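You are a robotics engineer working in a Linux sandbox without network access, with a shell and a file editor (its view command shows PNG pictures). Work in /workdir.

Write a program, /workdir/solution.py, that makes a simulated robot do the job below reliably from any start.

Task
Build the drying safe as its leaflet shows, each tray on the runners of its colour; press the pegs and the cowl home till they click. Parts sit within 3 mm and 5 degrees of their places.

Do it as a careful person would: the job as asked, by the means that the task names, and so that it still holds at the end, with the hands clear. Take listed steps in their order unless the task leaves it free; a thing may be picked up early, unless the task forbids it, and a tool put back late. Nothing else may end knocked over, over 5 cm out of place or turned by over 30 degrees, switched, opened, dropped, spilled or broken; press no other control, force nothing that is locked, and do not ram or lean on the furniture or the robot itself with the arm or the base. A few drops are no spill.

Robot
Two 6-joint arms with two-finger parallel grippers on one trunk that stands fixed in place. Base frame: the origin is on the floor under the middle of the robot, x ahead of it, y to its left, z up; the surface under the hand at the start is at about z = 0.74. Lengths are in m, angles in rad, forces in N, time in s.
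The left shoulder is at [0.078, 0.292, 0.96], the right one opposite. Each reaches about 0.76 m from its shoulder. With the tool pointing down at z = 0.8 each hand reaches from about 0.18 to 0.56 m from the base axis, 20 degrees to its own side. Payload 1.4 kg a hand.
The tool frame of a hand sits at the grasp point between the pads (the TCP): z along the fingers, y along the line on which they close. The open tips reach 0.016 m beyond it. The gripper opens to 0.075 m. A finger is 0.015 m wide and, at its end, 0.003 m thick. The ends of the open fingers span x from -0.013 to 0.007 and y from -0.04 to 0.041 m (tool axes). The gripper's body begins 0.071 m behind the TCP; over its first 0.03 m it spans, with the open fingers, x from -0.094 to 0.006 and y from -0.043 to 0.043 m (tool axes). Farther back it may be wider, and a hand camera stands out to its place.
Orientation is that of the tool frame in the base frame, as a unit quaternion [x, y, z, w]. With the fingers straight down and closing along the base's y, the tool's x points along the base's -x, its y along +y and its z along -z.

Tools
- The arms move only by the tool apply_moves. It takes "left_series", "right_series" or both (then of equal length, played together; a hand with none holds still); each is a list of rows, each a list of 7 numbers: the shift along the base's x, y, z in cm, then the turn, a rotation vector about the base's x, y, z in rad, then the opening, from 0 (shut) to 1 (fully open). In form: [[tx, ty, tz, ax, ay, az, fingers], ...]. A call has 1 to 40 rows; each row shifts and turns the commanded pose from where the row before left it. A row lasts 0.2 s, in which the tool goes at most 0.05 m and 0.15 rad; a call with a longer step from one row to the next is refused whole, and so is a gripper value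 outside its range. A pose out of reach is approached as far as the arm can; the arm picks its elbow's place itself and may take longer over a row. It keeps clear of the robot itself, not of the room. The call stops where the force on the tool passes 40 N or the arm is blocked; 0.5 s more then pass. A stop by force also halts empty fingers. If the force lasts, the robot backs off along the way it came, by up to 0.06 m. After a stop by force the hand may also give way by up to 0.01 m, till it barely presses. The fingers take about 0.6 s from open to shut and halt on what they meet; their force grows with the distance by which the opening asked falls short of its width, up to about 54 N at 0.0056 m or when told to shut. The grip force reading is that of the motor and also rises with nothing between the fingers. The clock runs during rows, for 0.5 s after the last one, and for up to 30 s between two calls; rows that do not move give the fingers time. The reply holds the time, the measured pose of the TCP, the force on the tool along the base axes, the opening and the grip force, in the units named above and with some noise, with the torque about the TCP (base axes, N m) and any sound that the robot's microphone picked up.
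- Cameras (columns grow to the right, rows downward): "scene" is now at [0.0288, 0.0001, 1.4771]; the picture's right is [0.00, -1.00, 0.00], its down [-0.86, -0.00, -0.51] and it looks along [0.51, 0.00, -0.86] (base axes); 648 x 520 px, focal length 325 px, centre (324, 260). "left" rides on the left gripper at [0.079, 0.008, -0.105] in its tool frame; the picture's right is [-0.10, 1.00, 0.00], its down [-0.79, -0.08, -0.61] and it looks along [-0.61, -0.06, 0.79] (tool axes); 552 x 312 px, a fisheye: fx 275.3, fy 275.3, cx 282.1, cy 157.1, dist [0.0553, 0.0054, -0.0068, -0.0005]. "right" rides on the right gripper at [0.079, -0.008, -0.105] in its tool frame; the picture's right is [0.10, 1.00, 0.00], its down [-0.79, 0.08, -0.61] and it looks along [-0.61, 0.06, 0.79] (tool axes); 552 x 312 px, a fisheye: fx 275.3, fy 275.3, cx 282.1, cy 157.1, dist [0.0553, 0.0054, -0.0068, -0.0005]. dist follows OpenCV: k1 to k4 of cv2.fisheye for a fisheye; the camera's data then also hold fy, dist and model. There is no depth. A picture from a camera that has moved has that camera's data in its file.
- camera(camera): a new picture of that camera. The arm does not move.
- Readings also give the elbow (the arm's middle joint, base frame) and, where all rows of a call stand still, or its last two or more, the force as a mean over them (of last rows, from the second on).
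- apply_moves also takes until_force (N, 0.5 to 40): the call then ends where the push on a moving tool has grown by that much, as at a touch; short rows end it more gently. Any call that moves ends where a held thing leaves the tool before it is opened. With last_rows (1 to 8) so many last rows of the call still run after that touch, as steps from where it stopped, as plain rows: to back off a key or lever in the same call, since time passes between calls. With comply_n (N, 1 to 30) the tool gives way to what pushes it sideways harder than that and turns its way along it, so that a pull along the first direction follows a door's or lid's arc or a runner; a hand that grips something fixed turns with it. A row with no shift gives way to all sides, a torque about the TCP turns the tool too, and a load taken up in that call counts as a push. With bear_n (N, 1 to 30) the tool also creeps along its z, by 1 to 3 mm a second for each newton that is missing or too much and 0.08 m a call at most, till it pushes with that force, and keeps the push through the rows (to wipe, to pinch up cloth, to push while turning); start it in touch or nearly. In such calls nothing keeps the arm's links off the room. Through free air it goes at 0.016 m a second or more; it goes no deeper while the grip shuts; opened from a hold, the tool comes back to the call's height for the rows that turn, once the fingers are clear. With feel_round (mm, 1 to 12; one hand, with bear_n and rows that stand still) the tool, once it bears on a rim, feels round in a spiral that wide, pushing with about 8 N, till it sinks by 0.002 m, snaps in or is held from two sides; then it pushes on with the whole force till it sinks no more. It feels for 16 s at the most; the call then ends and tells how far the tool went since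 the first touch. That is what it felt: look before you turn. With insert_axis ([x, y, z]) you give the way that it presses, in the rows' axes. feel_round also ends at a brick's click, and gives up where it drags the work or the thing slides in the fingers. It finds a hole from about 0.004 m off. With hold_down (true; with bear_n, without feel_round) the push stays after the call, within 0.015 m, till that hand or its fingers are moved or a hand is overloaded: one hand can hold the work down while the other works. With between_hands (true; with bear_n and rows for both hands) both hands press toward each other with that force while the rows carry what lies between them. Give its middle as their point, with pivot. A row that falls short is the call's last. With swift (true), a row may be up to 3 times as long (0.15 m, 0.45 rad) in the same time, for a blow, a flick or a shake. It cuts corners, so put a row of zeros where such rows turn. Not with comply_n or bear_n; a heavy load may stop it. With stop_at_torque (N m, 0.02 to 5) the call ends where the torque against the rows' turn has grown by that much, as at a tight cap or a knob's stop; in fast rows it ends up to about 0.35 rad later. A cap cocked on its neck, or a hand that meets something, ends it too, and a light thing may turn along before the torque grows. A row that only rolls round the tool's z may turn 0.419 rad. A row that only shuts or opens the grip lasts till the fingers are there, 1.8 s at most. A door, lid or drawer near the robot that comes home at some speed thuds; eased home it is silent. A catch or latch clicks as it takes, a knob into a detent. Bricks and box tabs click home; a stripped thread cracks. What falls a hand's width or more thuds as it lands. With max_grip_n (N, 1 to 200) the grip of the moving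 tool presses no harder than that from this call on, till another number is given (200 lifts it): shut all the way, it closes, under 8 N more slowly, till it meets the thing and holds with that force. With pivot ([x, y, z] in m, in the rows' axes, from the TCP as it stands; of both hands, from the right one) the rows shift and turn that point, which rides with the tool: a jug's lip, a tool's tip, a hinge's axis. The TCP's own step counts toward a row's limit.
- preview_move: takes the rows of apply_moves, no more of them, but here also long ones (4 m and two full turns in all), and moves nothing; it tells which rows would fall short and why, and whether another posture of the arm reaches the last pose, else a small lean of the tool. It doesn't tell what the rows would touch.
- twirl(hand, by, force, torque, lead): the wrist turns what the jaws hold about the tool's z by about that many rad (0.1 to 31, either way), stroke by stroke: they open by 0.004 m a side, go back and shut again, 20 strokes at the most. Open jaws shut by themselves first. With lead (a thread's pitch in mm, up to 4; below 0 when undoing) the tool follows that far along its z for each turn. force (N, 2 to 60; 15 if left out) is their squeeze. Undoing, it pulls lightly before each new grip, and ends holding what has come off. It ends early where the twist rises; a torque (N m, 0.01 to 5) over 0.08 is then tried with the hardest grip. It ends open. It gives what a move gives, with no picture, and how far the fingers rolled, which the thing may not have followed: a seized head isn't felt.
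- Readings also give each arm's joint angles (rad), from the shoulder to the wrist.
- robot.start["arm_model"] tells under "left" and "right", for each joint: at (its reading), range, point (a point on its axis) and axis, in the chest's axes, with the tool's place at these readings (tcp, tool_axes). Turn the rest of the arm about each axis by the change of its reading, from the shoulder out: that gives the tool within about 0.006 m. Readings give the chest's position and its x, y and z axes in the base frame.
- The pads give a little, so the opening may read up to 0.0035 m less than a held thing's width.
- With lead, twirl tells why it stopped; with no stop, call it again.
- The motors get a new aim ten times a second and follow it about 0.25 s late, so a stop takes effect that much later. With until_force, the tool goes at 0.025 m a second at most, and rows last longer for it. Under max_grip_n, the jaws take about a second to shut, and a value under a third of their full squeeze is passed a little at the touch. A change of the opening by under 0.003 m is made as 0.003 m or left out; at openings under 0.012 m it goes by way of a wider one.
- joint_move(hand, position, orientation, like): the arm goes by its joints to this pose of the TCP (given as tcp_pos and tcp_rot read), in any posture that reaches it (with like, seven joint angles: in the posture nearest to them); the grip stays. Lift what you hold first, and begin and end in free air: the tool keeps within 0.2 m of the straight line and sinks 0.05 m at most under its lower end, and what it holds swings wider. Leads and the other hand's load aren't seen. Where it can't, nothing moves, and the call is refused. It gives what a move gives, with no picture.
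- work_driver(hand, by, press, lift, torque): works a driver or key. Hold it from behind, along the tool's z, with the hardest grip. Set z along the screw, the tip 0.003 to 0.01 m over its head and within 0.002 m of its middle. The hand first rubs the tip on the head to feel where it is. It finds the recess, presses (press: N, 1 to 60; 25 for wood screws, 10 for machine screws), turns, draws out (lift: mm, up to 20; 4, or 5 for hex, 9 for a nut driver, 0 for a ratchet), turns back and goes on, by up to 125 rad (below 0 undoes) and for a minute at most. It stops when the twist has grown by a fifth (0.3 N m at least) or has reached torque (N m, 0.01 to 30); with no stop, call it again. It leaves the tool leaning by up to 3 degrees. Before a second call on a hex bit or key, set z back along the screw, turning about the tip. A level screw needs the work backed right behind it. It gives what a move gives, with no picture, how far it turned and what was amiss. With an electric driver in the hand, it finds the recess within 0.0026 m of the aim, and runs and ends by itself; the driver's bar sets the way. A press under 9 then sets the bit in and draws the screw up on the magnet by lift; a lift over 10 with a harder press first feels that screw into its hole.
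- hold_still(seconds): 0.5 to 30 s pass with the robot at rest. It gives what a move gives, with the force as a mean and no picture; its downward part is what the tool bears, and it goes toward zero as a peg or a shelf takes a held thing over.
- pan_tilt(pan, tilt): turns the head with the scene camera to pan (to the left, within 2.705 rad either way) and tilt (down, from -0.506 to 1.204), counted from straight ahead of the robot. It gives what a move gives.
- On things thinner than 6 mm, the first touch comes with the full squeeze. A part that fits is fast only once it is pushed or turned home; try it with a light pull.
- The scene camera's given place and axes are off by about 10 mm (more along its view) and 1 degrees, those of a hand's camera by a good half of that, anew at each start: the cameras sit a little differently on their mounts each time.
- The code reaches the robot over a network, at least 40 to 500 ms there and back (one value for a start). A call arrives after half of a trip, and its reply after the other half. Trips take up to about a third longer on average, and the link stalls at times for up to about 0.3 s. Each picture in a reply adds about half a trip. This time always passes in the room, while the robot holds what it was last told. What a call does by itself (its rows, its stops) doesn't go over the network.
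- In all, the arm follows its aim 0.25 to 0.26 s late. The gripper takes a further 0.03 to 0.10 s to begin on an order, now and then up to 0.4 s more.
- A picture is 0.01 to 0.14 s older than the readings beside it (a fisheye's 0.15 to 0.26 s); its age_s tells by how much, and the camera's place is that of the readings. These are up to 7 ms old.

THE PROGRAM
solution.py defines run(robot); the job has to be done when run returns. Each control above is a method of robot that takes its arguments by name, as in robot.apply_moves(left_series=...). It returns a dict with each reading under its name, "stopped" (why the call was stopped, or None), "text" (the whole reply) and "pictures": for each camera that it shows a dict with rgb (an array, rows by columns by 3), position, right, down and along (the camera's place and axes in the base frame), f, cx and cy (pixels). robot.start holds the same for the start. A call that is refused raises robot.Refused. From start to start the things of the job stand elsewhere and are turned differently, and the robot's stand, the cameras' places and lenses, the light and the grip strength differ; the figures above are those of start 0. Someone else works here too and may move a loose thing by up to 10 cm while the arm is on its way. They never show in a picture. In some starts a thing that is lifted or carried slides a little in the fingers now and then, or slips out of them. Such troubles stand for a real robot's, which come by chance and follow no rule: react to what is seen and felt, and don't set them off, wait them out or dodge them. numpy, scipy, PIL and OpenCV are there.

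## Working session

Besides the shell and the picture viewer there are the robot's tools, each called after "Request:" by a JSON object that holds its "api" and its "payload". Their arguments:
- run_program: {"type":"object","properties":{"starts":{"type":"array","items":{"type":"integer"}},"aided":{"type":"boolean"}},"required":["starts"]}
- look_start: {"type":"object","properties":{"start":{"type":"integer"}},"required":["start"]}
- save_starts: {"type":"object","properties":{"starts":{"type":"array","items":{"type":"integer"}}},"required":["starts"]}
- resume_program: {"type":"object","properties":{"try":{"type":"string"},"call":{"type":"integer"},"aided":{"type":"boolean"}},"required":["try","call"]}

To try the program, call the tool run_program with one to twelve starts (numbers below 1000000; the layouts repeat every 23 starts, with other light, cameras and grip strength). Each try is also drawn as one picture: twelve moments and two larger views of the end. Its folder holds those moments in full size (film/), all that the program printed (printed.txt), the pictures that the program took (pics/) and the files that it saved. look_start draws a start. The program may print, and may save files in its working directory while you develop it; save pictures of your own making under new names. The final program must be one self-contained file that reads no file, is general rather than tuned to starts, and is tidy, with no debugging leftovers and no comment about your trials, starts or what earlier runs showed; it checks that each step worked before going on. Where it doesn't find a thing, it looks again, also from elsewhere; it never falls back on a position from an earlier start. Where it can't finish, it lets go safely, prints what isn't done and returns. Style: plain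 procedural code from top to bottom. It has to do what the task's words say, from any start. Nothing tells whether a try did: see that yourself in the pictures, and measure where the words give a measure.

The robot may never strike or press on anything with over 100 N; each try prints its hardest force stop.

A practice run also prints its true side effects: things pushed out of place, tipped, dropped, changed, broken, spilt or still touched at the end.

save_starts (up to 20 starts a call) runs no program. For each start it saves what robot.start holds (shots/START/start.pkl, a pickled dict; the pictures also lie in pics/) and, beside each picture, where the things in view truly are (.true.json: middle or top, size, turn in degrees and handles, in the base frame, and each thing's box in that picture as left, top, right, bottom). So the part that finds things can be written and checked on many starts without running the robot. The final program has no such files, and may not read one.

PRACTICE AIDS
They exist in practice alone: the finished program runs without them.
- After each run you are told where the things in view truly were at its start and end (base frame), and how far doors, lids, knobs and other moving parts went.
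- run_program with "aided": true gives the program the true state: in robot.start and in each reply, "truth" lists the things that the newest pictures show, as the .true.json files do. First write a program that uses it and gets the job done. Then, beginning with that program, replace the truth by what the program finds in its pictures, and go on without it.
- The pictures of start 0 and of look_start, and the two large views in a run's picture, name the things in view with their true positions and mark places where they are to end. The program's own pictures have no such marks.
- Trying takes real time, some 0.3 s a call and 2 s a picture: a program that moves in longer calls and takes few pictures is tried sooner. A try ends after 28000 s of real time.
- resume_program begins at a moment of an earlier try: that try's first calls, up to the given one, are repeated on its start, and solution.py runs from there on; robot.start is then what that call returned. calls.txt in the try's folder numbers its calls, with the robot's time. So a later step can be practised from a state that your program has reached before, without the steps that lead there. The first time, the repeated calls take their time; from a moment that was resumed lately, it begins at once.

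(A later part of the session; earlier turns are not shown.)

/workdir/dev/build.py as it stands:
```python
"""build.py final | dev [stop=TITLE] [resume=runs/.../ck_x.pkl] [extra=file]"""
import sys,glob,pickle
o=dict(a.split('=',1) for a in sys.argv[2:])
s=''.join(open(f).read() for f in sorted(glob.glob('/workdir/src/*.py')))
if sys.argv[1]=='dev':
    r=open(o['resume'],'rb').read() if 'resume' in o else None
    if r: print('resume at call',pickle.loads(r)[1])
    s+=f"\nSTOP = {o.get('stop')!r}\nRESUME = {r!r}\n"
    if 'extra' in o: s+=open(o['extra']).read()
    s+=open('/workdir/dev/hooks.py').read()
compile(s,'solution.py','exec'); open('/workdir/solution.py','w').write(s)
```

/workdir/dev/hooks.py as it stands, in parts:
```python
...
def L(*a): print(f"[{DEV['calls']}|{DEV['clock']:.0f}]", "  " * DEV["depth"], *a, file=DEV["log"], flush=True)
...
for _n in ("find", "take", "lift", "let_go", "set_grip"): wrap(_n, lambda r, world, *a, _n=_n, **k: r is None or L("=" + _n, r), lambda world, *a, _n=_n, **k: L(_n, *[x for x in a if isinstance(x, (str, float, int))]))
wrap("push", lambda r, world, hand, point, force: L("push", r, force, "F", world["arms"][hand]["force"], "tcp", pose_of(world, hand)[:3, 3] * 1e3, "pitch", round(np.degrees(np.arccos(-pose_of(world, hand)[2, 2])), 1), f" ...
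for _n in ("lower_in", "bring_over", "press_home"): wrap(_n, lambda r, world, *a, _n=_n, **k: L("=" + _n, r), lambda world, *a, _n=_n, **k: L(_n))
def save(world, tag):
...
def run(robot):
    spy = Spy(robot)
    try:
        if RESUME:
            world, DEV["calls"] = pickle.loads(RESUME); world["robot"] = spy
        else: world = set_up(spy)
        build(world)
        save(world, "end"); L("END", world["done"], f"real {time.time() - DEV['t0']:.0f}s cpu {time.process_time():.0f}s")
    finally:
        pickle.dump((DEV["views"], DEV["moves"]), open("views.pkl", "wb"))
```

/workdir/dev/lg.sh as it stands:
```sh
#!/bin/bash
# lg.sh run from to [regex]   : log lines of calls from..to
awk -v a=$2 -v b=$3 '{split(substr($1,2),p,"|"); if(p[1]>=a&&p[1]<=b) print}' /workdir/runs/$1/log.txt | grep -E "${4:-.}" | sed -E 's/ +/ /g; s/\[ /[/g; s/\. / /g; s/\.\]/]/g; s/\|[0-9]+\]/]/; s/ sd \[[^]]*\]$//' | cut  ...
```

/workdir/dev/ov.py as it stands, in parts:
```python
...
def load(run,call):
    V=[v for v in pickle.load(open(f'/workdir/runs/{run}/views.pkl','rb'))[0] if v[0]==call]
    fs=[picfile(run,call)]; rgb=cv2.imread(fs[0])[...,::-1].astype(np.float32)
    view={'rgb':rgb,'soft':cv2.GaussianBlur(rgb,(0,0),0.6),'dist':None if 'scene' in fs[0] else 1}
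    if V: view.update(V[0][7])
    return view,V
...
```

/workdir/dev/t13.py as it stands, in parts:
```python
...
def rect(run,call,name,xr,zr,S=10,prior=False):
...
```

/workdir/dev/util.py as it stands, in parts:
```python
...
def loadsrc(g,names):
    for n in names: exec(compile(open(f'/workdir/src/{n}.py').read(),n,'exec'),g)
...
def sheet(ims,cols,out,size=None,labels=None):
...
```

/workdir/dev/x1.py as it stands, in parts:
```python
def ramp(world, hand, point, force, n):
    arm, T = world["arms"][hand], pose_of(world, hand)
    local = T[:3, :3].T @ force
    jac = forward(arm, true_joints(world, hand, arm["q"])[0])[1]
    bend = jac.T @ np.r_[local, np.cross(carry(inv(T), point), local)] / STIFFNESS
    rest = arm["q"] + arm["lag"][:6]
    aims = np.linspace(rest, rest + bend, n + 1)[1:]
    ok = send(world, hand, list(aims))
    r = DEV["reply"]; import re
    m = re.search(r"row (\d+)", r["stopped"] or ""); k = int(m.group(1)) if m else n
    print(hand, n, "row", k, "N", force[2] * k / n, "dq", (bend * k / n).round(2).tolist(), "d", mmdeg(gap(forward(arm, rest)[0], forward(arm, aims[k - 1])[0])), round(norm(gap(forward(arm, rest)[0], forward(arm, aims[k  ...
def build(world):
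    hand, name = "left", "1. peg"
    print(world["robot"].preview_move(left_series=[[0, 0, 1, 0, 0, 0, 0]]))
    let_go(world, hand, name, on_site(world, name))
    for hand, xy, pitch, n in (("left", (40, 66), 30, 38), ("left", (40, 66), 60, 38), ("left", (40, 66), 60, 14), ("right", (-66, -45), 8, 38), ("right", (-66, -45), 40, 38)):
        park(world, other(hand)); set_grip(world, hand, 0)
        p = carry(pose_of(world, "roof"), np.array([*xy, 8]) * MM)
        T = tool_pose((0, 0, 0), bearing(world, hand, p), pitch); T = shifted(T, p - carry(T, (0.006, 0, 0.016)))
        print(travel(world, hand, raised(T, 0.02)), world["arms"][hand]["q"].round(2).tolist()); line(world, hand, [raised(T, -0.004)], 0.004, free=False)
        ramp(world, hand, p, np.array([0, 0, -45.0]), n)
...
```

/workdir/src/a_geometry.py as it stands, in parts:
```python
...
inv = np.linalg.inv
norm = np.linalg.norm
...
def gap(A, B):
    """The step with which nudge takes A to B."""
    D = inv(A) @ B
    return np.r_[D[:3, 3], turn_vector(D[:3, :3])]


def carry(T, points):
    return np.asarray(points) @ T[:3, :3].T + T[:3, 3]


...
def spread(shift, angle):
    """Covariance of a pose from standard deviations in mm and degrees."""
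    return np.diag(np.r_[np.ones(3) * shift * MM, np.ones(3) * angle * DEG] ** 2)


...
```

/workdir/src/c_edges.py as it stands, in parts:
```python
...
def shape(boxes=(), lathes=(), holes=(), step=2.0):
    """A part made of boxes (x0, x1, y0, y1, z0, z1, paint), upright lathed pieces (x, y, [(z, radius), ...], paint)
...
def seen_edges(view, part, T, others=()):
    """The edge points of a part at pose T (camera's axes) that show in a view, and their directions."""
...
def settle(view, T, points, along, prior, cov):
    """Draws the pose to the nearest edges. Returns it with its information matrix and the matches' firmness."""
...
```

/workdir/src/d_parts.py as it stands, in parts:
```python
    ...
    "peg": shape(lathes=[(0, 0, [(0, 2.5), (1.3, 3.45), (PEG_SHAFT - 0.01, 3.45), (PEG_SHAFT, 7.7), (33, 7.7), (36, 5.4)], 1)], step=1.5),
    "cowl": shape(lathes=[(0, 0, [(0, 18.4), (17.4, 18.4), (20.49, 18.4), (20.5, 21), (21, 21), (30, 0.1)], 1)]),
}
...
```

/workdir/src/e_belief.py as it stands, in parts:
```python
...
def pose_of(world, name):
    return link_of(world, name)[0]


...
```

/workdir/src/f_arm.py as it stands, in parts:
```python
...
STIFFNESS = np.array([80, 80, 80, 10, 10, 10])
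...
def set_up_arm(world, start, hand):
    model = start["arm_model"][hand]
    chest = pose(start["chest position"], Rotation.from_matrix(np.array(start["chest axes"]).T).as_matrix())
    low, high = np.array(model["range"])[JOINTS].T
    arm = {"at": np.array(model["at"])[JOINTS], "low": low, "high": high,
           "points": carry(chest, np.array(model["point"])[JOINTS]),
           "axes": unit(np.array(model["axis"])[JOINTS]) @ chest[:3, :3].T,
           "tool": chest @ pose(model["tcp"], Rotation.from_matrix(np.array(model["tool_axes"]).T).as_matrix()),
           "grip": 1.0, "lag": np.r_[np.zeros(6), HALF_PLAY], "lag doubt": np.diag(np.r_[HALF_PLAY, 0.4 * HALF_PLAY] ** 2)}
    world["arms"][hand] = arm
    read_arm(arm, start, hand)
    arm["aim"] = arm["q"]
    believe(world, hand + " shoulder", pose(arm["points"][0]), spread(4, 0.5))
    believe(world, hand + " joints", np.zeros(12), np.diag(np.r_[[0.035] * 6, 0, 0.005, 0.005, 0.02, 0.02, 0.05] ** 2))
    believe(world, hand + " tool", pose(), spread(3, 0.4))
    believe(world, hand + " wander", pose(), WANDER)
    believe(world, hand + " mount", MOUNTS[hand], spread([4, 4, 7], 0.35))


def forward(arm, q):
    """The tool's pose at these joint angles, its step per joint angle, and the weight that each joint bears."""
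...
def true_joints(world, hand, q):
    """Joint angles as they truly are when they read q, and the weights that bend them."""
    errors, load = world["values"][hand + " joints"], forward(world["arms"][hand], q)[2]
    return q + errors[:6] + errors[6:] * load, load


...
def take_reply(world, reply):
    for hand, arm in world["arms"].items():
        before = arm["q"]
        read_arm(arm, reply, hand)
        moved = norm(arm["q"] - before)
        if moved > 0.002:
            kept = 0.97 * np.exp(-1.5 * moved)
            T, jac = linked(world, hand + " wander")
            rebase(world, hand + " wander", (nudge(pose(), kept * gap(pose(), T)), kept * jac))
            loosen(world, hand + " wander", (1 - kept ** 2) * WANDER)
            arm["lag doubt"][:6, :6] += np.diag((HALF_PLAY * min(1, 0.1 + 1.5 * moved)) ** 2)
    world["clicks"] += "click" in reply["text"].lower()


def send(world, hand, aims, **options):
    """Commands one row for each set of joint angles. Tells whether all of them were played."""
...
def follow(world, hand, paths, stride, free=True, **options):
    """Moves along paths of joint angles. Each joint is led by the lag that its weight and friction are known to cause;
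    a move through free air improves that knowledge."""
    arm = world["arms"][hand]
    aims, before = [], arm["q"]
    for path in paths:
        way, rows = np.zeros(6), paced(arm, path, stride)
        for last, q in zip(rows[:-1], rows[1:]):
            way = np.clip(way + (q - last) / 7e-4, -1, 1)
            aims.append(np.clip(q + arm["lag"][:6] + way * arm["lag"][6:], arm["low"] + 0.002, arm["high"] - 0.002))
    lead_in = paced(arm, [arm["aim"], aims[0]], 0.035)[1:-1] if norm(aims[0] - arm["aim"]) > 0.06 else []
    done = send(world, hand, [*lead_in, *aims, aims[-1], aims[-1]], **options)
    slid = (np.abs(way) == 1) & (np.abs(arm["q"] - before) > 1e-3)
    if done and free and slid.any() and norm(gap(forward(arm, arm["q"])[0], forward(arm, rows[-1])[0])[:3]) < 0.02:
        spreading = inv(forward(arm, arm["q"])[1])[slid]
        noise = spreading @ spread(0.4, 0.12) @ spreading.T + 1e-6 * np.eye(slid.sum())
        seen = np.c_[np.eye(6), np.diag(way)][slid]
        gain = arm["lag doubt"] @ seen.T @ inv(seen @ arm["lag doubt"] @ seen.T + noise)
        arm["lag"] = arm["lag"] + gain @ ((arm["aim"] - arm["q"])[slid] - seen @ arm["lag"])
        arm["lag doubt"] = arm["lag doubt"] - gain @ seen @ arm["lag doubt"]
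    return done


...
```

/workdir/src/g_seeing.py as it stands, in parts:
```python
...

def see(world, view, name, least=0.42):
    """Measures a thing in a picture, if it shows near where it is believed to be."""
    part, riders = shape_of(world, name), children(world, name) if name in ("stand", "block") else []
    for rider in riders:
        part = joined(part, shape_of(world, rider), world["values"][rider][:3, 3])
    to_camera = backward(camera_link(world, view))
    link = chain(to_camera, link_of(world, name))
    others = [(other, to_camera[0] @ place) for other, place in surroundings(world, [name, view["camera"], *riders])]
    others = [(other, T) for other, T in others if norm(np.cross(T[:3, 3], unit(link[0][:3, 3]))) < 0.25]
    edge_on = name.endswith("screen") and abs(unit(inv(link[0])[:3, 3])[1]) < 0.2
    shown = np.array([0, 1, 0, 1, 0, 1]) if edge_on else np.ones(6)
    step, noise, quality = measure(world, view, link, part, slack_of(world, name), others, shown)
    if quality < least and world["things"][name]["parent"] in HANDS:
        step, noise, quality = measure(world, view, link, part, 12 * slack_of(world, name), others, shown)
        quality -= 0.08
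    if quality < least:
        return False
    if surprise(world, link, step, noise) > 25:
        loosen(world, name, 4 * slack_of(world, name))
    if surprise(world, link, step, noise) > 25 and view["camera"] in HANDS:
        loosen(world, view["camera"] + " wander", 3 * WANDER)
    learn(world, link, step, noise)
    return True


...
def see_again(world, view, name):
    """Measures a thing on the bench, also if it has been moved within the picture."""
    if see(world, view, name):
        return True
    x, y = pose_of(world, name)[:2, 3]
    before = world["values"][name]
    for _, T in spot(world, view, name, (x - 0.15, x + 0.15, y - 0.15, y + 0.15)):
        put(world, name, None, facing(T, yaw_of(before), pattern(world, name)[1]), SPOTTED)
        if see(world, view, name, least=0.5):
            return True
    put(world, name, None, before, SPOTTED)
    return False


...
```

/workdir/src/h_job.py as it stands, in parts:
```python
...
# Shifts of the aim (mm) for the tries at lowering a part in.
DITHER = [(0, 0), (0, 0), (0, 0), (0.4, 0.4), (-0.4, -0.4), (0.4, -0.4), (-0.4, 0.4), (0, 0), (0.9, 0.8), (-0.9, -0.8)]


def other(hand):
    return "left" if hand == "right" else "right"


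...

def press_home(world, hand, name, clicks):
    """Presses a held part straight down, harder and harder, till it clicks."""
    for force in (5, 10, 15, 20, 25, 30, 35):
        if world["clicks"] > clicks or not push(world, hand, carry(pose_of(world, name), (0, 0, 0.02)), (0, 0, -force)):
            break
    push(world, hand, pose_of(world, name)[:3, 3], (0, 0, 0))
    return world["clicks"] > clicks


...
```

```bash
cd /workdir/dev; export OMP_NUM_THREADS=1
cat > t15.py <<'E'
from util import *
run,hand,j,a,b=sys.argv[1],sys.argv[2],int(sys.argv[3]),int(sys.argv[4]),int(sys.argv[5])
V,M=pickle.load(open(f'/workdir/runs/{run}/views.pkl','rb'))
M=[m for m in M if m[0]==hand][a:b]
for h,q0,q1,q,aim,lag,free in M:
    print(f"want {1e3*(q1-q0)[j]:7.1f} err {1e3*(q-q1)[j]:5.1f} lead {1e3*(aim-q)[j]:5.1f} | c {1e3*lag[j]:5.1f} h {1e3*lag[6+j]:4.1f} {'' if free else 'c'}")
E
python t15.py 011_start2 left 0 0 40; echo; python t15.py 010_start2 right 0 10 50
```

```text
want  -668.4 err  -3.1 lead   3.8 | c   4.2 h  1.9 
want    -0.3 err  -1.3 lead   4.6 | c   4.1 h  1.9 
want     5.3 err  -0.6 lead   6.6 | c   5.5 h  2.0 
want     4.8 err   2.0 lead   5.4 | c   4.5 h  1.9 
want    -0.6 err  -0.9 lead   3.7 | c   4.3 h  1.9 
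want    -0.3 err   0.9 lead   2.7 | c   4.3 h  1.9 c
want   553.7 err   1.4 lead   3.1 | c   4.3 h  1.9 
want     0.0 err   2.5 lead   1.8 | c   4.2 h  1.9 
want    -2.7 err   3.5 lead  -1.2 | c   4.1 h  1.9 
want    -3.6 err   1.0 lead   1.2 | c   2.9 h  1.9 
want    -2.6 err   0.4 lead   0.5 | c   2.8 h  1.9 
want    -2.4 err   2.2 lead  -1.4 | c   2.8 h  1.9 
want    -2.2 err   2.3 lead  -1.4 | c   2.8 h  1.9 
want    -2.2 err   1.9 lead  -1.1 | c   2.8 h  1.9 
want    -2.5 err   2.2 lead  -1.3 | c   2.7 h  2.0 
want    -2.1 err   2.1 lead  -1.4 | c   2.7 h  2.0 
want    -2.1 err   2.1 lead  -1.4 | c   2.7 h  2.0 
want    -2.2 err   2.7 lead  -2.0 | c   2.7 h  2.0 c
want    -1.4 err   1.3 lead  -0.6 | c   2.7 h  2.0 c
want    -0.9 err   3.6 lead  -2.9 | c   0.7 h  2.0 

want    -2.1 err  -0.7 lead  -0.8 | c   1.6 h  2.6 
want    -0.1 err   1.4 lead  -0.1 | c   1.6 h  2.6 c
want   507.0 err  -1.9 lead   6.1 | c   2.4 h  2.7 
want    -0.0 err   1.5 lead   0.8 | c   2.0 h  2.6 
want    -1.3 err  -0.6 lead  -0.0 | c   2.5 h  2.5 
want     0.7 err   2.2 lead   2.7 | c   2.4 h  2.5 
want    -2.1 err  -0.8 lead   0.7 | c   2.7 h  2.4 
want    -2.1 err   0.6 lead  -0.3 | c   2.5 h  2.5 
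want    -0.4 err   0.5 lead   0.5 | c   2.6 h  2.5 
want    -0.4 err   0.8 lead   0.5 | c   2.6 h  2.5 
want    -0.7 err   0.7 lead  -0.6 | c   2.6 h  2.5 
want    -2.8 err   1.6 lead  -1.5 | c   2.0 h  2.5 
want    -1.5 err   0.6 lead  -1.0 | c   2.0 h  2.5 
want    -0.4 err   1.1 lead  -0.6 | c   2.0 h  2.5 
want    -1.0 err   1.2 lead  -1.6 | c   2.0 h  2.5 
want    -5.5 err   1.2 lead  -1.7 | c   1.6 h  2.5 
want    -0.8 err  -0.2 lead  -0.7 | c   1.7 h  2.5 
want     0.4 err   3.5 lead  -0.4 | c   1.6 h  2.5 
want    -3.3 err   0.9 lead  -1.9 | c   1.3 h  2.5 
want     0.1 err   1.2 lead   0.6 | c   1.3 h  2.5 
want    -0.9 err  -0.9 lead  -0.3 | c   1.6 h  2.5 
want     1.2 err   2.2 lead   1.9 | c   0.9 h  2.2 
want    -1.9 err  -0.7 lead  -0.6 | c   1.0 h  2.2 
want     1.0 err   1.3 lead   1.8 | c   1.0 h  2.2 c
want    -7.1 err  -0.7 lead  -0.4 | c   1.0 h  2.2 c
want     1.9 err   3.5 lead  -0.4 | c   1.0 h  2.2 c
want    -0.4 err  -1.6 lead   1.2 | c   1.0 h  2.2 
want  -563.3 err   1.8 lead  -2.9 | c  -0.2 h  2.2 
want   -20.1 err  -0.7 lead  -1.7 | c   0.7 h  2.2 
want     0.8 err   1.9 lead   0.9 | c  -0.3 h  2.0 
want     0.9 err   0.9 lead   0.8 | c  -0.6 h  1.9 
want     1.5 err  -1.5 lead   2.8 | c  -0.5 h  1.9 
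want    -0.4 err  -1.5 lead  -0.3 | c  -0.5 h  1.9 c
want   350.7 err  -2.6 lead   2.8 | c  -0.5 h  1.9 
want     2.5 err  -1.4 lead   2.8 | c   0.6 h  1.9 
want     1.2 err  -1.3 lead   3.9 | c   0.6 h  2.0 
want     1.3 err  -1.2 lead   3.8 | c   0.6 h  2.0 
want     1.2 err   0.7 lead   1.9 | c   0.4 h  1.9 
want    -1.2 err  -1.9 lead   0.3 | c   1.0 h  1.8 
want     1.8 err   0.1 lead   2.7 | c   0.9 h  1.8 
```

```bash
cd /workdir; python - <<'E'
import re
def sub(f,a,b,n=1):
    s=open(f).read(); assert s.count(a)>=1,(f,a); open(f,'w').write(s.replace(a,b) if n==0 else s.replace(a,b,n))
def subf(f,name,new):
    s=open(f).read(); m=re.search(r'^def '+name+r'\(.*?(?=^\S|\Z)',s[s.index('def '+name+'('):].replace('def '+name,'def '+name,1),re.S|re.M)
    i=s.index('def '+name+'('); j=re.search(r'\n\n\n|\Z',s[i:]).start()+i
    open(f,'w').write(s[:i]+new.strip('\n')+(s[j:] if j<len(s) else '\n'))
f='src/f_arm.py'
subf(f,'push','''
def push(world, hand, point, force, stride):
    """Bends the soft joints so that the tool, which is held up at this point, bears straight down on it with this force,
    and eases them again in the same call."""
    arm, T = world["arms"][hand], pose_of(world, hand)
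    local = T[:3, :3].T @ (0, 0, -force)
    jac = forward(arm, true_joints(world, hand, arm["q"])[0])[1]
    bend = jac.T @ np.r_[local, np.cross(carry(inv(T), point), local)] / STIFFNESS
    rest = arm["q"] + arm["lag"][:6]
    aim = np.clip(rest + bend + np.clip(bend / 0.01, -1, 1) * arm["lag"][6:], arm["low"] + 0.01, arm["high"] - 0.01)
    n = int(norm(gap(forward(arm, rest)[0], forward(arm, aim)[0]) / [1, 1, 1, 3, 3, 3]) / stride) + 2
    rows = [*np.linspace(arm["aim"], aim, n + 1)[1:], aim, aim, aim, *np.linspace(aim, rest, n + 1)[1:], rest]
    return send(world, hand, rows, swift=stride > 0.045)
''')
sub(f,'''world["clicks"] += "click" in reply["text"].lower()''','''world["clicks"] += any(word in reply["text"] for word in ("snap", "click"))''')
sub(f,'''            arm["aim"] = arm["q"]
            return False''','''            arm["aim"], arm["adrift"] = arm["q"], True
            return False''')
sub(f,'''"grip": 1.0, ''','''"grip": 1.0, "adrift": False,
           ''')
sub(f,'''    aims, before = [], arm["q"]
''','''    aims = []
''')
sub(f,'''    slid = (np.abs(way) == 1) & (np.abs(arm["q"] - before) > 1e-3)
    if done and free and slid.any()''','''    slid = np.abs(way) == 1
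    if done and free and arm["adrift"]:
        arm["aim"], arm["adrift"] = arm["q"] + arm["lag"][:6] + way * arm["lag"][6:], False
    elif done and free and slid.any()''')
f='src/h_job.py'
subf(f,'press_home','''
def press_home(world, hand, name, clicks):
    """Presses a held part straight down, harder each time, till it clicks."""
    for force, stride in PRESSES:
        if world["clicks"] > clicks or not push(world, hand, carry(pose_of(world, name), (0, 0, 0.02)), force, stride):
            break
    return world["clicks"] > clicks
''')
sub(f,'''DITHER = ''','''DITHER = ''')
sub(f,'''

def other(hand):''','''# Forces (N) of the tries at pressing a part home, and how far the arm's aim goes in a row for each.
PRESSES = [(11, 0.03), (15, 0.03), (19, 0.03), (22, 0.03), (25, 0.035), (27, 0.035), (29, 0.04), (38, 0.08)]


def other(hand):''')
sub('dev/hooks.py','lambda r, world, hand, point, force: L("push", r, force,','lambda r, world, hand, point, force, stride: L("push", r, force,')
sub('dev/hooks.py','world["robot"] = spy\n','world["robot"] = spy\n            for a in world["arms"].values(): a.setdefault("adrift", False)\n')
open('dev/ed.py','w').write('''import re
def sub(f,a,b,n=1):
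    f='/workdir/'+f; s=open(f).read(); assert s.count(a)>=1,(f,a); open(f,'w').write(s.replace(a,b) if n==0 else s.replace(a,b,n))
def subf(f,name,new):
    f='/workdir/'+f; s=open(f).read(); i=s.index('def '+name+'('); j=re.search(r'\\n\\n\\n|\\Z',s[i:]).start()+i
    open(f,'w').write(s[:i]+new.strip('\\n')+(s[j:] if j<len(s) else '\\n'))
''')
E
python dev/build.py dev resume=runs/010_start2/ck_end.pkl
```

```text
resume at call 404
```

Request:
{"api": "resume_program", "payload": {"try": "010_start2", "call": 404}}

```text
start 2: the program ran to its end; ended at 821 s after 120 calls; force stops 0; side effects: none; picture: runs/016_start2/film.png
truly, at the start (base frame, m): mesh screen middle [0.53, -0.216, 0.799], turned 16.0 degrees; mesh screen middle [0.54, -0.251, 0.799], turned 16.0 degrees; mesh screen middle [0.55, -0.285, 0.799], turned 16.0 degrees; mesh screen middle [0.56, -0.32, 0.799], turned 16.0 degrees; root drying tray middle [0.518, 0.147, 0.751], turned -93.0 degrees; leaf drying tray middle [0.326, 0.3, 0.751], turned -94.0 degrees; flower drying tray middle [0.349, 0.096, 0.751], turned -97.0 degrees; safe roof middle [0.377, -0.258, 0.757], turned -90.0 degrees; roof peg middle [0.495, 0.352, 0.76], turned -122.0 degrees; roof peg middle [0.47, 0.311, 0.76], turned -122.0 degrees; vent cowl middle [0.689, 0.18, 0.755], turned -64.0 degrees; peg block middle [0.482, 0.331, 0.751], turned -122.0 degrees; top board middle [0.537, -0.62, 0.76], turned 0.0 degrees; screen stand middle [0.545, -0.268, 0.758], turned -74.0 degrees; corrugated card middle [0.537, -0.706, 0.756], turned 0.0 degrees
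truly, at the end (base frame, m): mesh screen middle [0.526, -0.117, 0.803], turned 0.0 degrees; mesh screen middle [0.461, -0.051, 0.803], turned 90.0 degrees; root drying tray middle [0.528, -0.051, 0.775], turned -90.0 degrees; leaf drying tray middle [0.528, -0.051, 0.805], turned -90.0 degrees; flower drying tray middle [0.528, -0.049, 0.835], turned -90.0 degrees; safe roof middle [0.527, -0.05, 0.871], turned -90.0 degrees; roof peg middle [0.459, -0.118, 0.86], turned -159.0 degrees; roof peg middle [0.594, 0.017, 0.86], turned -140.0 degrees; vent cowl middle [0.689, 0.18, 0.755], turned -64.0 degrees; screen stand middle [0.545, -0.268, 0.758], turned -74.0 degrees; peg block middle [0.483, 0.331, 0.751], turned -122.0 degrees; drying safe leaflet middle [0.768, -0.155, 0.873], turned -92.0 degrees; burr spindle middle [0.572, 0.585, 0.794], turned -90.0 degrees; spindle block middle [0.572, 0.585, 0.748], turned -90.0 degrees; hopper lid middle [0.412, 0.515, 0.749], turned -90.0 degrees
Not done: cowl
```

```bash
cd /workdir; dev/lg.sh 016_start2 404 490 "push|TEXT|=adv|=align|STEP|plan"; dev/lg.sh 016_start2 490 530 | grep -v "travel FAILED" | head -70
```

```text
[404] #### STEP back peg real 0s cpu 1s
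[406] plan left 1 peg (array([-9 , 0 , 38.5]), 'pitch', 42, 'yaw', 0)
[429] =align True [0.5 -0 -1 0.1 0.2 0.1] 0.8
[430] =advance 2.0 [0.4 0 1.9 0.1 -0.1 0.1]
[433] =advance 11.1 [1.4 0.1 11 0.1 -0.9 0.1]
[434] push True 11 F [0.4 -0.1 -1 ] tcp [591.4 18.3 886.9] pitch 41.4 op14.3
[435] push True 15 F [-0.5 1.4 -1.8] tcp [591.5 18.8 885.8] pitch 41.3 op14.3
[436] push True 19 F [-1.2 0.1 -2.2] tcp [590.9 18.5 884.9] pitch 41.6 op14.3
[437] TEXT ['heard: snap']
[437] push True 22 F [0.1 0.1 -2.5] tcp [591.5 18.7 880.5] pitch 41.5 op14.3
[441] #### STEP front peg real 60s cpu 5s
[443] plan left 2 peg (array([-9 , 0 , 38.5]), 'pitch', 42, 'yaw', 0)
[474] =align True [0.6 0.1 0.3 0 -0 0.1] 1.0
[475] =advance 0.3 [-0.2 -1.1 0.4 -0.2 -0.2 0 ]
[478] =advance 9.6 [0.7 -0.2 9.6 -0.3 -0.5 0.1]
[479] push True 11 F [-0.1 -0.8 -0.9] tcp [457.4 -114.9 885.4] pitch 41.7 op14.3
[480] TEXT ['heard: snap']
[480] push True 15 F [3.3 -4.2 0 ] tcp [457 -115.8 881.3] pitch 41.6 op14.3
[484] #### STEP cowl real 122s cpu 9s
[486] plan left cowl (array([-6., 0., 25]), 'pitch', 42, 'yaw', 0)
[490] move l [685 177 796] by [-1.3 -0.8 -32.2] err [-1.6 -0.1 0.8 0 0.2 -0.1] F [-1.7 -1.2 -0.3] op63.3
[491] see l cowl NO q0.42 chi15 [-0.3 -1.4 -0.6 -0.2 -0.4 -8.9]
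[491] spot left cowl [(0.59, 698.0, 177.0, 0), (0.5, 827.0, 321.0, 0), (0.49, 695.0, 252.0, 0)]
[491] see l cowl NO q0.42 chi2 [-3.8 0.9 -0.7 -0.2 -0.4 -10.2]
[491] see l cowl NO q0.19 chi13 [20.5 18.2 2.6 0.4 0.1 -0.3]
[491] see l cowl NO q0.03 chi7 [19.1 -7.5 1.3 0.4 -1.7 -2 ]
[492] move l [683 177 827] by [-0.1 0.2 30 ] err [1.3 0.1 1 -0.1 -0.2 -0 ] F [-0.6 -0.3 -0.5] op63.3
[492] =take False
[492] find cowl
[493] move l [641 178 827] by [-43.5 0.6 -0.6] err [0.7 1 1 0.1 -0.2 0 ] F [2 0.2 1 ] op63.3
[494] see l cowl OK q0.58 chi0 [-0.2 -3 -0.5 -0 -0.1 -0.4]
[494] =find True
[494] plan left cowl (array([-6., 0., 25]), 'pitch', 42, 'yaw', 0)
[494] take left cowl
[494] set_grip left 0.064
[495] move l [684 174 819] by [42 -4.6 -9.3] err [-1.9 0 -2.5 -0 0.4 -0 ] F [-0.5 0.3 0.4] op63.3
[496] see l cowl OK q0.52 chi18 [-0.2 3.1 -0.5 -0 0.2 -9.8]
[497] move l [685 177 795] by [2.7 2.9 -21 ] err [0.5 0.5 3.4 -0.3 -0.1 0.3] F [-0.8 -0.3 -0.2] op63.3
[498] move l [685 177 795] by [-0.5 -0.7 -3.3] err [0 -0.5 -0.7 -0.1 -0.2 -0.1] F [-0.1 0.3 0.4] op63.3
[499] see l cowl NO q0.35 chi9 [0.3 -1.4 -0.2 -0.2 -0.4 16 ]
[499] spot left cowl [(0.58, 700.0, 176.0, 0), (0.52, 823.0, 314.0, 0), (0.51, 829.0, 158.0, 0)]
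[499] see l cowl NO q0.36 chi2 [-6.2 0.2 -0.3 -0.2 -0.4 -11.5]
[499] see l cowl NO q0.19 chi16 [34.3 21.6 -0.8 -0.7 1.5 0.1]
[499] see l cowl NO q0.20 chi23 [20.2 10 4.9 -1.2 -0.6 -0.3]
[500] move l [684 177 825] by [-0 0.2 30 ] err [0.8 -0.1 0.3 0 -0.1 0 ] F [-1 0.1 0 ] op63.3
[500] =take False
[500] find cowl
[501] move l [640 178 827] by [-44.9 0.9 1.8] err [1.4 1.5 -0.2 -0.1 -0.1 -0.2] F [-0.1 0.5 0.1] op63.3
[502] see l cowl OK q0.53 chi1 [0.7 -1.9 -0 0.4 -0.2 -0.8]
[502] =find True
[502] plan left cowl (array([-6., 0., 25]), 'pitch', 42, 'yaw', 0)
[502] take left cowl
[502] set_grip left 0.064
[503] move l [684 174 819] by [42.4 -4.8 -7.9] err [-1.6 0 -2.5 0.1 0.2 0.1] F [1.2 -0.9 0.5] op63.3
[504] see l cowl OK q0.52 chi19 [-0.5 3.1 -0.3 -0.1 0.2 4.7]
[505] move l [685 177 796] by [1.9 2.5 -20.9] err [1.3 -0.8 3.4 0.1 -0.4 0 ] F [1.1 -0.7 0.2] op63.3
[506] move l [685 177 796] by [-1.3 0.6 -3.3] err [-1.3 -0.4 -1.4 0.1 0.3 -0.1] F [0.1 0.2 0.6] op63.3
[507] see l cowl NO q0.42 chi1 [0.1 -0.1 -0.2 -0.1 -0.3 -14.7]
[507] spot left cowl [(0.55, 685.0, 181.0, 0), (0.53, 823.0, 319.0, 0), (0.5, 829.0, 154.0, 0)]
[507] see l cowl NO q0.41 chi2 [9.6 -1.7 -0.2 -0.2 -0.2 -5.6]
[507] see l cowl NO q0.21 chi14 [22.5 8.7 2.8 -0.9 0.2 0.1]
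[507] see l cowl NO q0.18 chi12 [26.8 -2.5 1.4 0.7 0.9 -1.3]
[508] move l [683 176 824] by [-0 0.2 30 ] err [0.3 -0.6 0.6 0.1 -0.1 0 ] F [-1 0.1 -1.6] op63.3
[508] =take False
[508] find cowl
[509] move l [641 177 827] by [-43 1.7 2.1] err [1.4 -0.1 -0.1 -0.2 -0.1 0.1] F [1.5 -0.7 -0.8] op63.3
[510] see l cowl OK q0.57 chi0 [0.3 -2.1 -0.1 -0.2 -0.2 -1.2]
[510] =find True
[510] plan left cowl (array([-6., 0., 25]), 'pitch', 42, 'yaw', 0)
[510] take left cowl
[510] set_grip left 0.064
[511] move l [684 174 819] by [42.2 -3.1 -8 ] err [-1.7 -0.5 1 -0 0.4 -0.2] F [0 -1.2 1 ] op63.3
[512] see l cowl OK q0.52 chi26 [-0.6 3.7 -0.1 -0 0.1 -5.9]
[513] move l [685 178 796] by [2.1 4.3 -24.1] err [-0.4 -0 -0.3 0.1 -0 0.1] F [0.4 0.4 0.2] op63.3
[514] see l cowl NO q0.34 chi2 [0.7 -0.4 -0.1 -0.3 -0.4 -2.7]
[514] spot left cowl [(0.55, 679.0, 174.0, 0), (0.51, 829.0, 318.0, 0), (0.51, 826.0, 144.0, 0)]
[514] see l cowl NO q0.31 chi7 [7.7 9 2.1 0.1 0.2 5 ]
[514] see l cowl NO q0.21 chi15 [26.8 28 0.4 -0.5 0.6 -1.8]
[514] see l cowl NO q0.18 chi14 [26.6 1.4 2.6 0 0.2 -0.3]
[515] move l [684 178 825] by [-0 0.2 30 ] err [0 0 -1.4 0 0 0 ] F [-0.4 0.6 -0.5] op63.3
[515] =take False
[515] find cowl
[516] move l [640 178 827] by [-43.7 0 3.1] err [1.4 1.4 0.9 -0.1 -0.2 -0.1] F [0.1 -0.8 0.6] op63.3
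[517] see l cowl OK q0.55 chi0 [0.6 -2.8 -0.2 -0.1 -0.1 4.4]
[517] =find True
[517] plan left cowl (array([-6., 0., 25]), 'pitch', 42, 'yaw', 0)
[517] take left cowl
[517] set_grip left 0.064
[518] move l [684 175 819] by [42.1 -5 -9.1] err [-0.8 -1 0 -0 0.2 0 ] F [-1.3 -0.1 0.6] op63.3
[519] see l cowl OK q0.57 chi11 [-0.4 2.4 -0.6 0.3 0.2 0.2]
```

```bash
cd /workdir/dev; export OMP_NUM_THREADS=1; python ov.py 4 290 016_start2:494:cowl 016_start2:494:cowl:raw 016_start2:496:cowl 016_start2:496:cowl:raw 016_start2:499:cowl 016_start2:499:cowl:raw 016_start2:507:cowl 016_start2:507:cowl:raw
```

```text
(no output)
```

View /workdir/out/a.png

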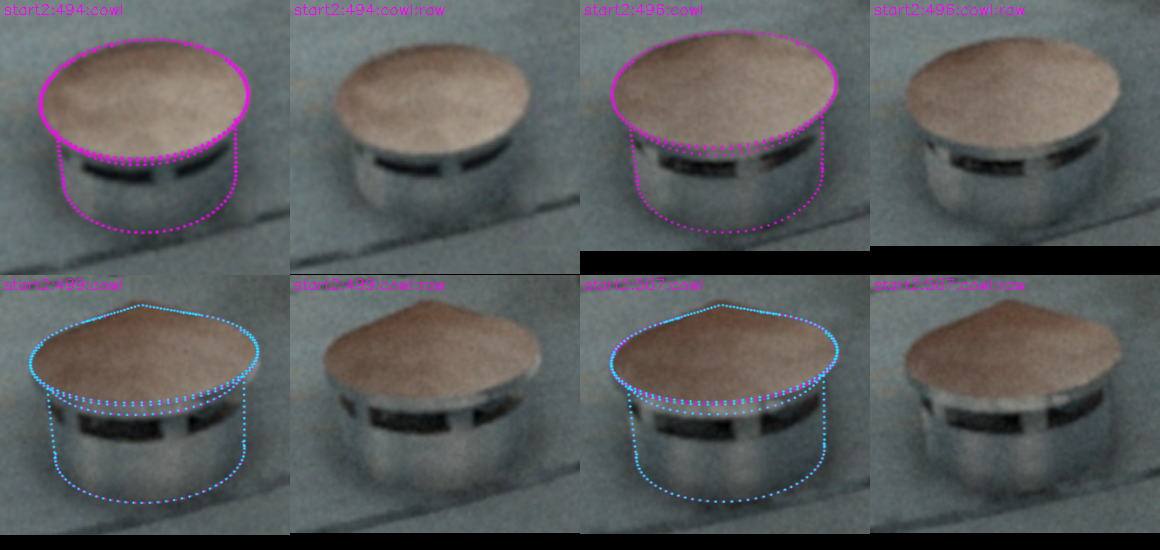

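```bash
cd /workdir/dev; export OMP_NUM_THREADS=1; cat > t14.py <<'E'
from ov import *
loadsrc(globals(),['a_geometry','c_edges','d_parts'])
def mk(p):
    rs,zv,z0,z1,rc,h=p
    return shape(lathes=[(0,0,[(0,rs),(zv,rs),(z0-0.01,rs),(z0,rc),(z1,rc),(h,0.1)],1)],step=1.5)
D=[]
for c in (491,494,496,499,502,504,507,510,512,514,517,519):
    view,V=load('016_start2',c); v=[v for v in V if 'cowl' in v[2]][0]
    D.append([c,view,v[4]])
def score(p,show=False):
    part=mk(p); s=0
    for d in D:
        c,view,T=d
        pts,al=seen_edges(view,part,T,())
        T2,info,w,r=settle(view,T,pts,al,T,spread(2,0.5)); s+=w.mean()
        if show: print(c,round(w.mean(),2),(gap(T,T2)*1e3)[:3],[ (round(z*1e3,1),round(float(w[np.abs(pts[:,2]-z)<1e-6].mean()),2)) for z in part['lathes'][0][1][:-1,0] if (np.abs(pts[:,2]-z)<1e-6).any()])
    return s/len(D)
for zv in (11,12,13,14,15,16,17): print(zv,round(score([18.4,zv,19.8,21.8,21,30.5]),3),end='; ')
p=np.array([18.4,14,19.8,21.8,21,30.5])
for it in range(3):
    for k,st in enumerate((0.2,0.4,0.3,0.3,0.15,0.3)):
        sc=[(score(p+np.eye(6)[k]*st*j),j) for j in (-2,-1,0,1,2)]; p=p+np.eye(6)[k]*st*max(sc)[1]
    print(p,max(sc))
score(p,True)
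from t13 import rect
sheet([rect('016_start2',c,'cowl',25,(-10,36),8)[0] for c in (499,507,514)],3,'/workdir/out/a.png')
E
python t14.py | sed 's/np.float64//g'
```

```text
11 0.391; 12 0.424; 13 0.449; 14 0.417; 15 0.378; 16 0.388; 17 0.433; [18.8 13.6 19.2 21.5 21.  31.1] ((0.5197274748864812), 2)
[18.8 13.6 18.9 21.5 21.  31.7] ((0.5393313347329127), 2)
[18.8 13.6 18.9 21.5 21.  32.3] ((0.5406773348392845), 2)
491 0.54 [ 0.04 -0.02 -0.91] [((0.0), 0.15), ((13.6), 0.63), ((18.9), 0.57), ((21.5), 0.69)]
494 0.51 [ 0.66 -0.15 -1.07] [((0.0), 0.22), ((13.6), 0.66), ((18.9), 0.29), ((21.5), 0.76)]
496 0.58 [ 0.08 -0.04 -0.61] [((0.0), 0.22), ((13.6), 0.59), ((18.9), 0.5), ((21.5), 0.73)]
499 0.51 [-0.07 -0.01 -0.87] [((0.0), 0.06), ((13.6), 0.66), ((18.9), 0.64), ((21.5), 0.59)]
502 0.51 [ 0.35 -0.13 -0.86] [((0.0), 0.19), ((13.6), 0.64), ((18.9), 0.4), ((21.5), 0.71)]
504 0.58 [ 0.44 -0.07 -0.82] [((0.0), 0.21), ((13.6), 0.61), ((18.9), 0.48), ((21.5), 0.71)]
507 0.55 [ 0.15  0.03 -0.95] [((0.0), 0.15), ((13.6), 0.63), ((18.9), 0.64), ((21.5), 0.63)]
510 0.51 [ 0.18 -0.1  -0.77] [((0.0), 0.19), ((13.6), 0.63), ((18.9), 0.37), ((21.5), 0.75)]
512 0.58 [ 0.43 -0.05 -0.84] [((0.0), 0.25), ((13.6), 0.64), ((18.9), 0.59), ((21.5), 0.69)]
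514 0.53 [-0.28 -0.03 -0.85] [((0.0), 0.13), ((13.6), 0.69), ((18.9), 0.74), ((21.5), 0.56)]
517 0.5 [ 0.38 -0.1  -0.85] [((0.0), 0.19), ((13.6), 0.7), ((18.9), 0.26), ((21.5), 0.73)]
519 0.59 [ 0.8  -0.08 -1.08] [((0.0), 0.25), ((13.6), 0.65), ((18.9), 0.49), ((21.5), 0.76)]
499 elev 31.0 dist 144.0
507 elev 31.0 dist 145.0
514 elev 31.0 dist 145.0
```

View /workdir/out/a.png

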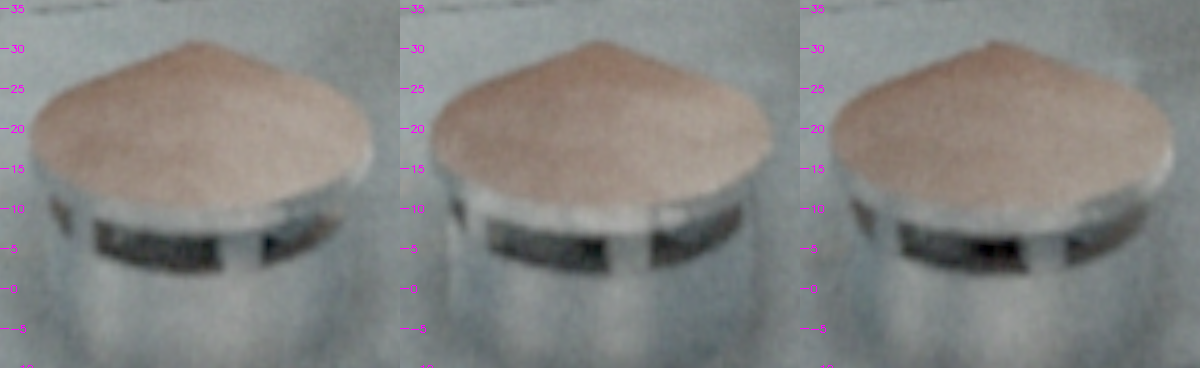

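```bash
cd /workdir/dev; python - <<'E'
from ed import *
sub('src/d_parts.py','[(0, 18.4), (17.4, 18.4), (20.49, 18.4), (20.5, 21), (21, 21), (30, 0.1)], 1)]),','[(0, 18.5), (12, 18.5), (17.29, 18.5), (17.3, 21), (19.9, 21), (30.5, 0.1)], 1)], step=1.5),')
sub('src/g_seeing.py','''    shown = np.array([0, 1, 0, 1, 0, 1]) if edge_on else np.ones(6)
''','''    shown = np.array([0, 1, 0, 1, 0, 1] if edge_on else [1, 1, 1, 1, 1, len(part["low"]) > 0])
''')
sub('src/g_seeing.py','def see(world, view, name, least=0.42):','def see(world, view, name, least=0.38):')
sub('src/g_seeing.py','if see(world, view, name, least=0.5):','if see(world, view, name, least=0.45):')
E
cd ..; python dev/build.py dev resume=runs/016_start2/ck_cowl.pkl
```

```text
resume at call 484
```

Request:
{"api": "resume_program", "payload": {"try": "016_start2", "call": 484}}

```text
start 2: the program ran to its end; ended at 872 s after 56 calls; force stops 0; side effects: none; picture: runs/017_start2/film.png
truly, at the start (base frame, m): mesh screen middle [0.53, -0.216, 0.799], turned 16.0 degrees; mesh screen middle [0.54, -0.251, 0.799], turned 16.0 degrees; mesh screen middle [0.55, -0.285, 0.799], turned 16.0 degrees; mesh screen middle [0.56, -0.32, 0.799], turned 16.0 degrees; root drying tray middle [0.518, 0.147, 0.751], turned -93.0 degrees; leaf drying tray middle [0.326, 0.3, 0.751], turned -94.0 degrees; flower drying tray middle [0.349, 0.096, 0.751], turned -97.0 degrees; safe roof middle [0.377, -0.258, 0.757], turned -90.0 degrees; roof peg middle [0.495, 0.352, 0.76], turned -122.0 degrees; roof peg middle [0.47, 0.311, 0.76], turned -122.0 degrees; vent cowl middle [0.689, 0.18, 0.755], turned -64.0 degrees; peg block middle [0.482, 0.331, 0.751], turned -122.0 degrees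; top board middle [0.537, -0.62, 0.76], turned 0.0 degrees; screen stand middle [0.545, -0.268, 0.758], turned -74.0 degrees; corrugated card middle [0.537, -0.706, 0.756], turned 0.0 degrees
truly, at the end (base frame, m): mesh screen middle [0.526, -0.117, 0.803], turned 0.0 degrees; mesh screen middle [0.461, -0.051, 0.803], turned 90.0 degrees; root drying tray middle [0.528, -0.051, 0.775], turned -90.0 degrees; leaf drying tray middle [0.528, -0.051, 0.805], turned -90.0 degrees; flower drying tray middle [0.528, -0.049, 0.835], turned -90.0 degrees; safe roof middle [0.526, -0.049, 0.871], turned -90.0 degrees; roof peg middle [0.46, -0.118, 0.86], turned -161.0 degrees; roof peg middle [0.594, 0.017, 0.86], turned -143.0 degrees; vent cowl middle [0.526, -0.049, 0.893], turned -71.0 degrees; hopper lid middle [0.412, 0.515, 0.749], turned -90.0 degrees; peg block middle [0.483, 0.332, 0.751], turned -122.0 degrees; mill crank middle [0.347, 0.613, 0.753], turned -82.0 degrees; spacer ring middle [0.512, 0.505, 0.744], turned -90.0 degrees; screen stand middle [0.545, -0.268, 0.758], turned -74.0 degrees; ring burr middle [0.462, 0.595, 0.748], turned -90.0 degrees; burr spindle middle [0.572, 0.585, 0.794], turned -90.0 degrees
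```

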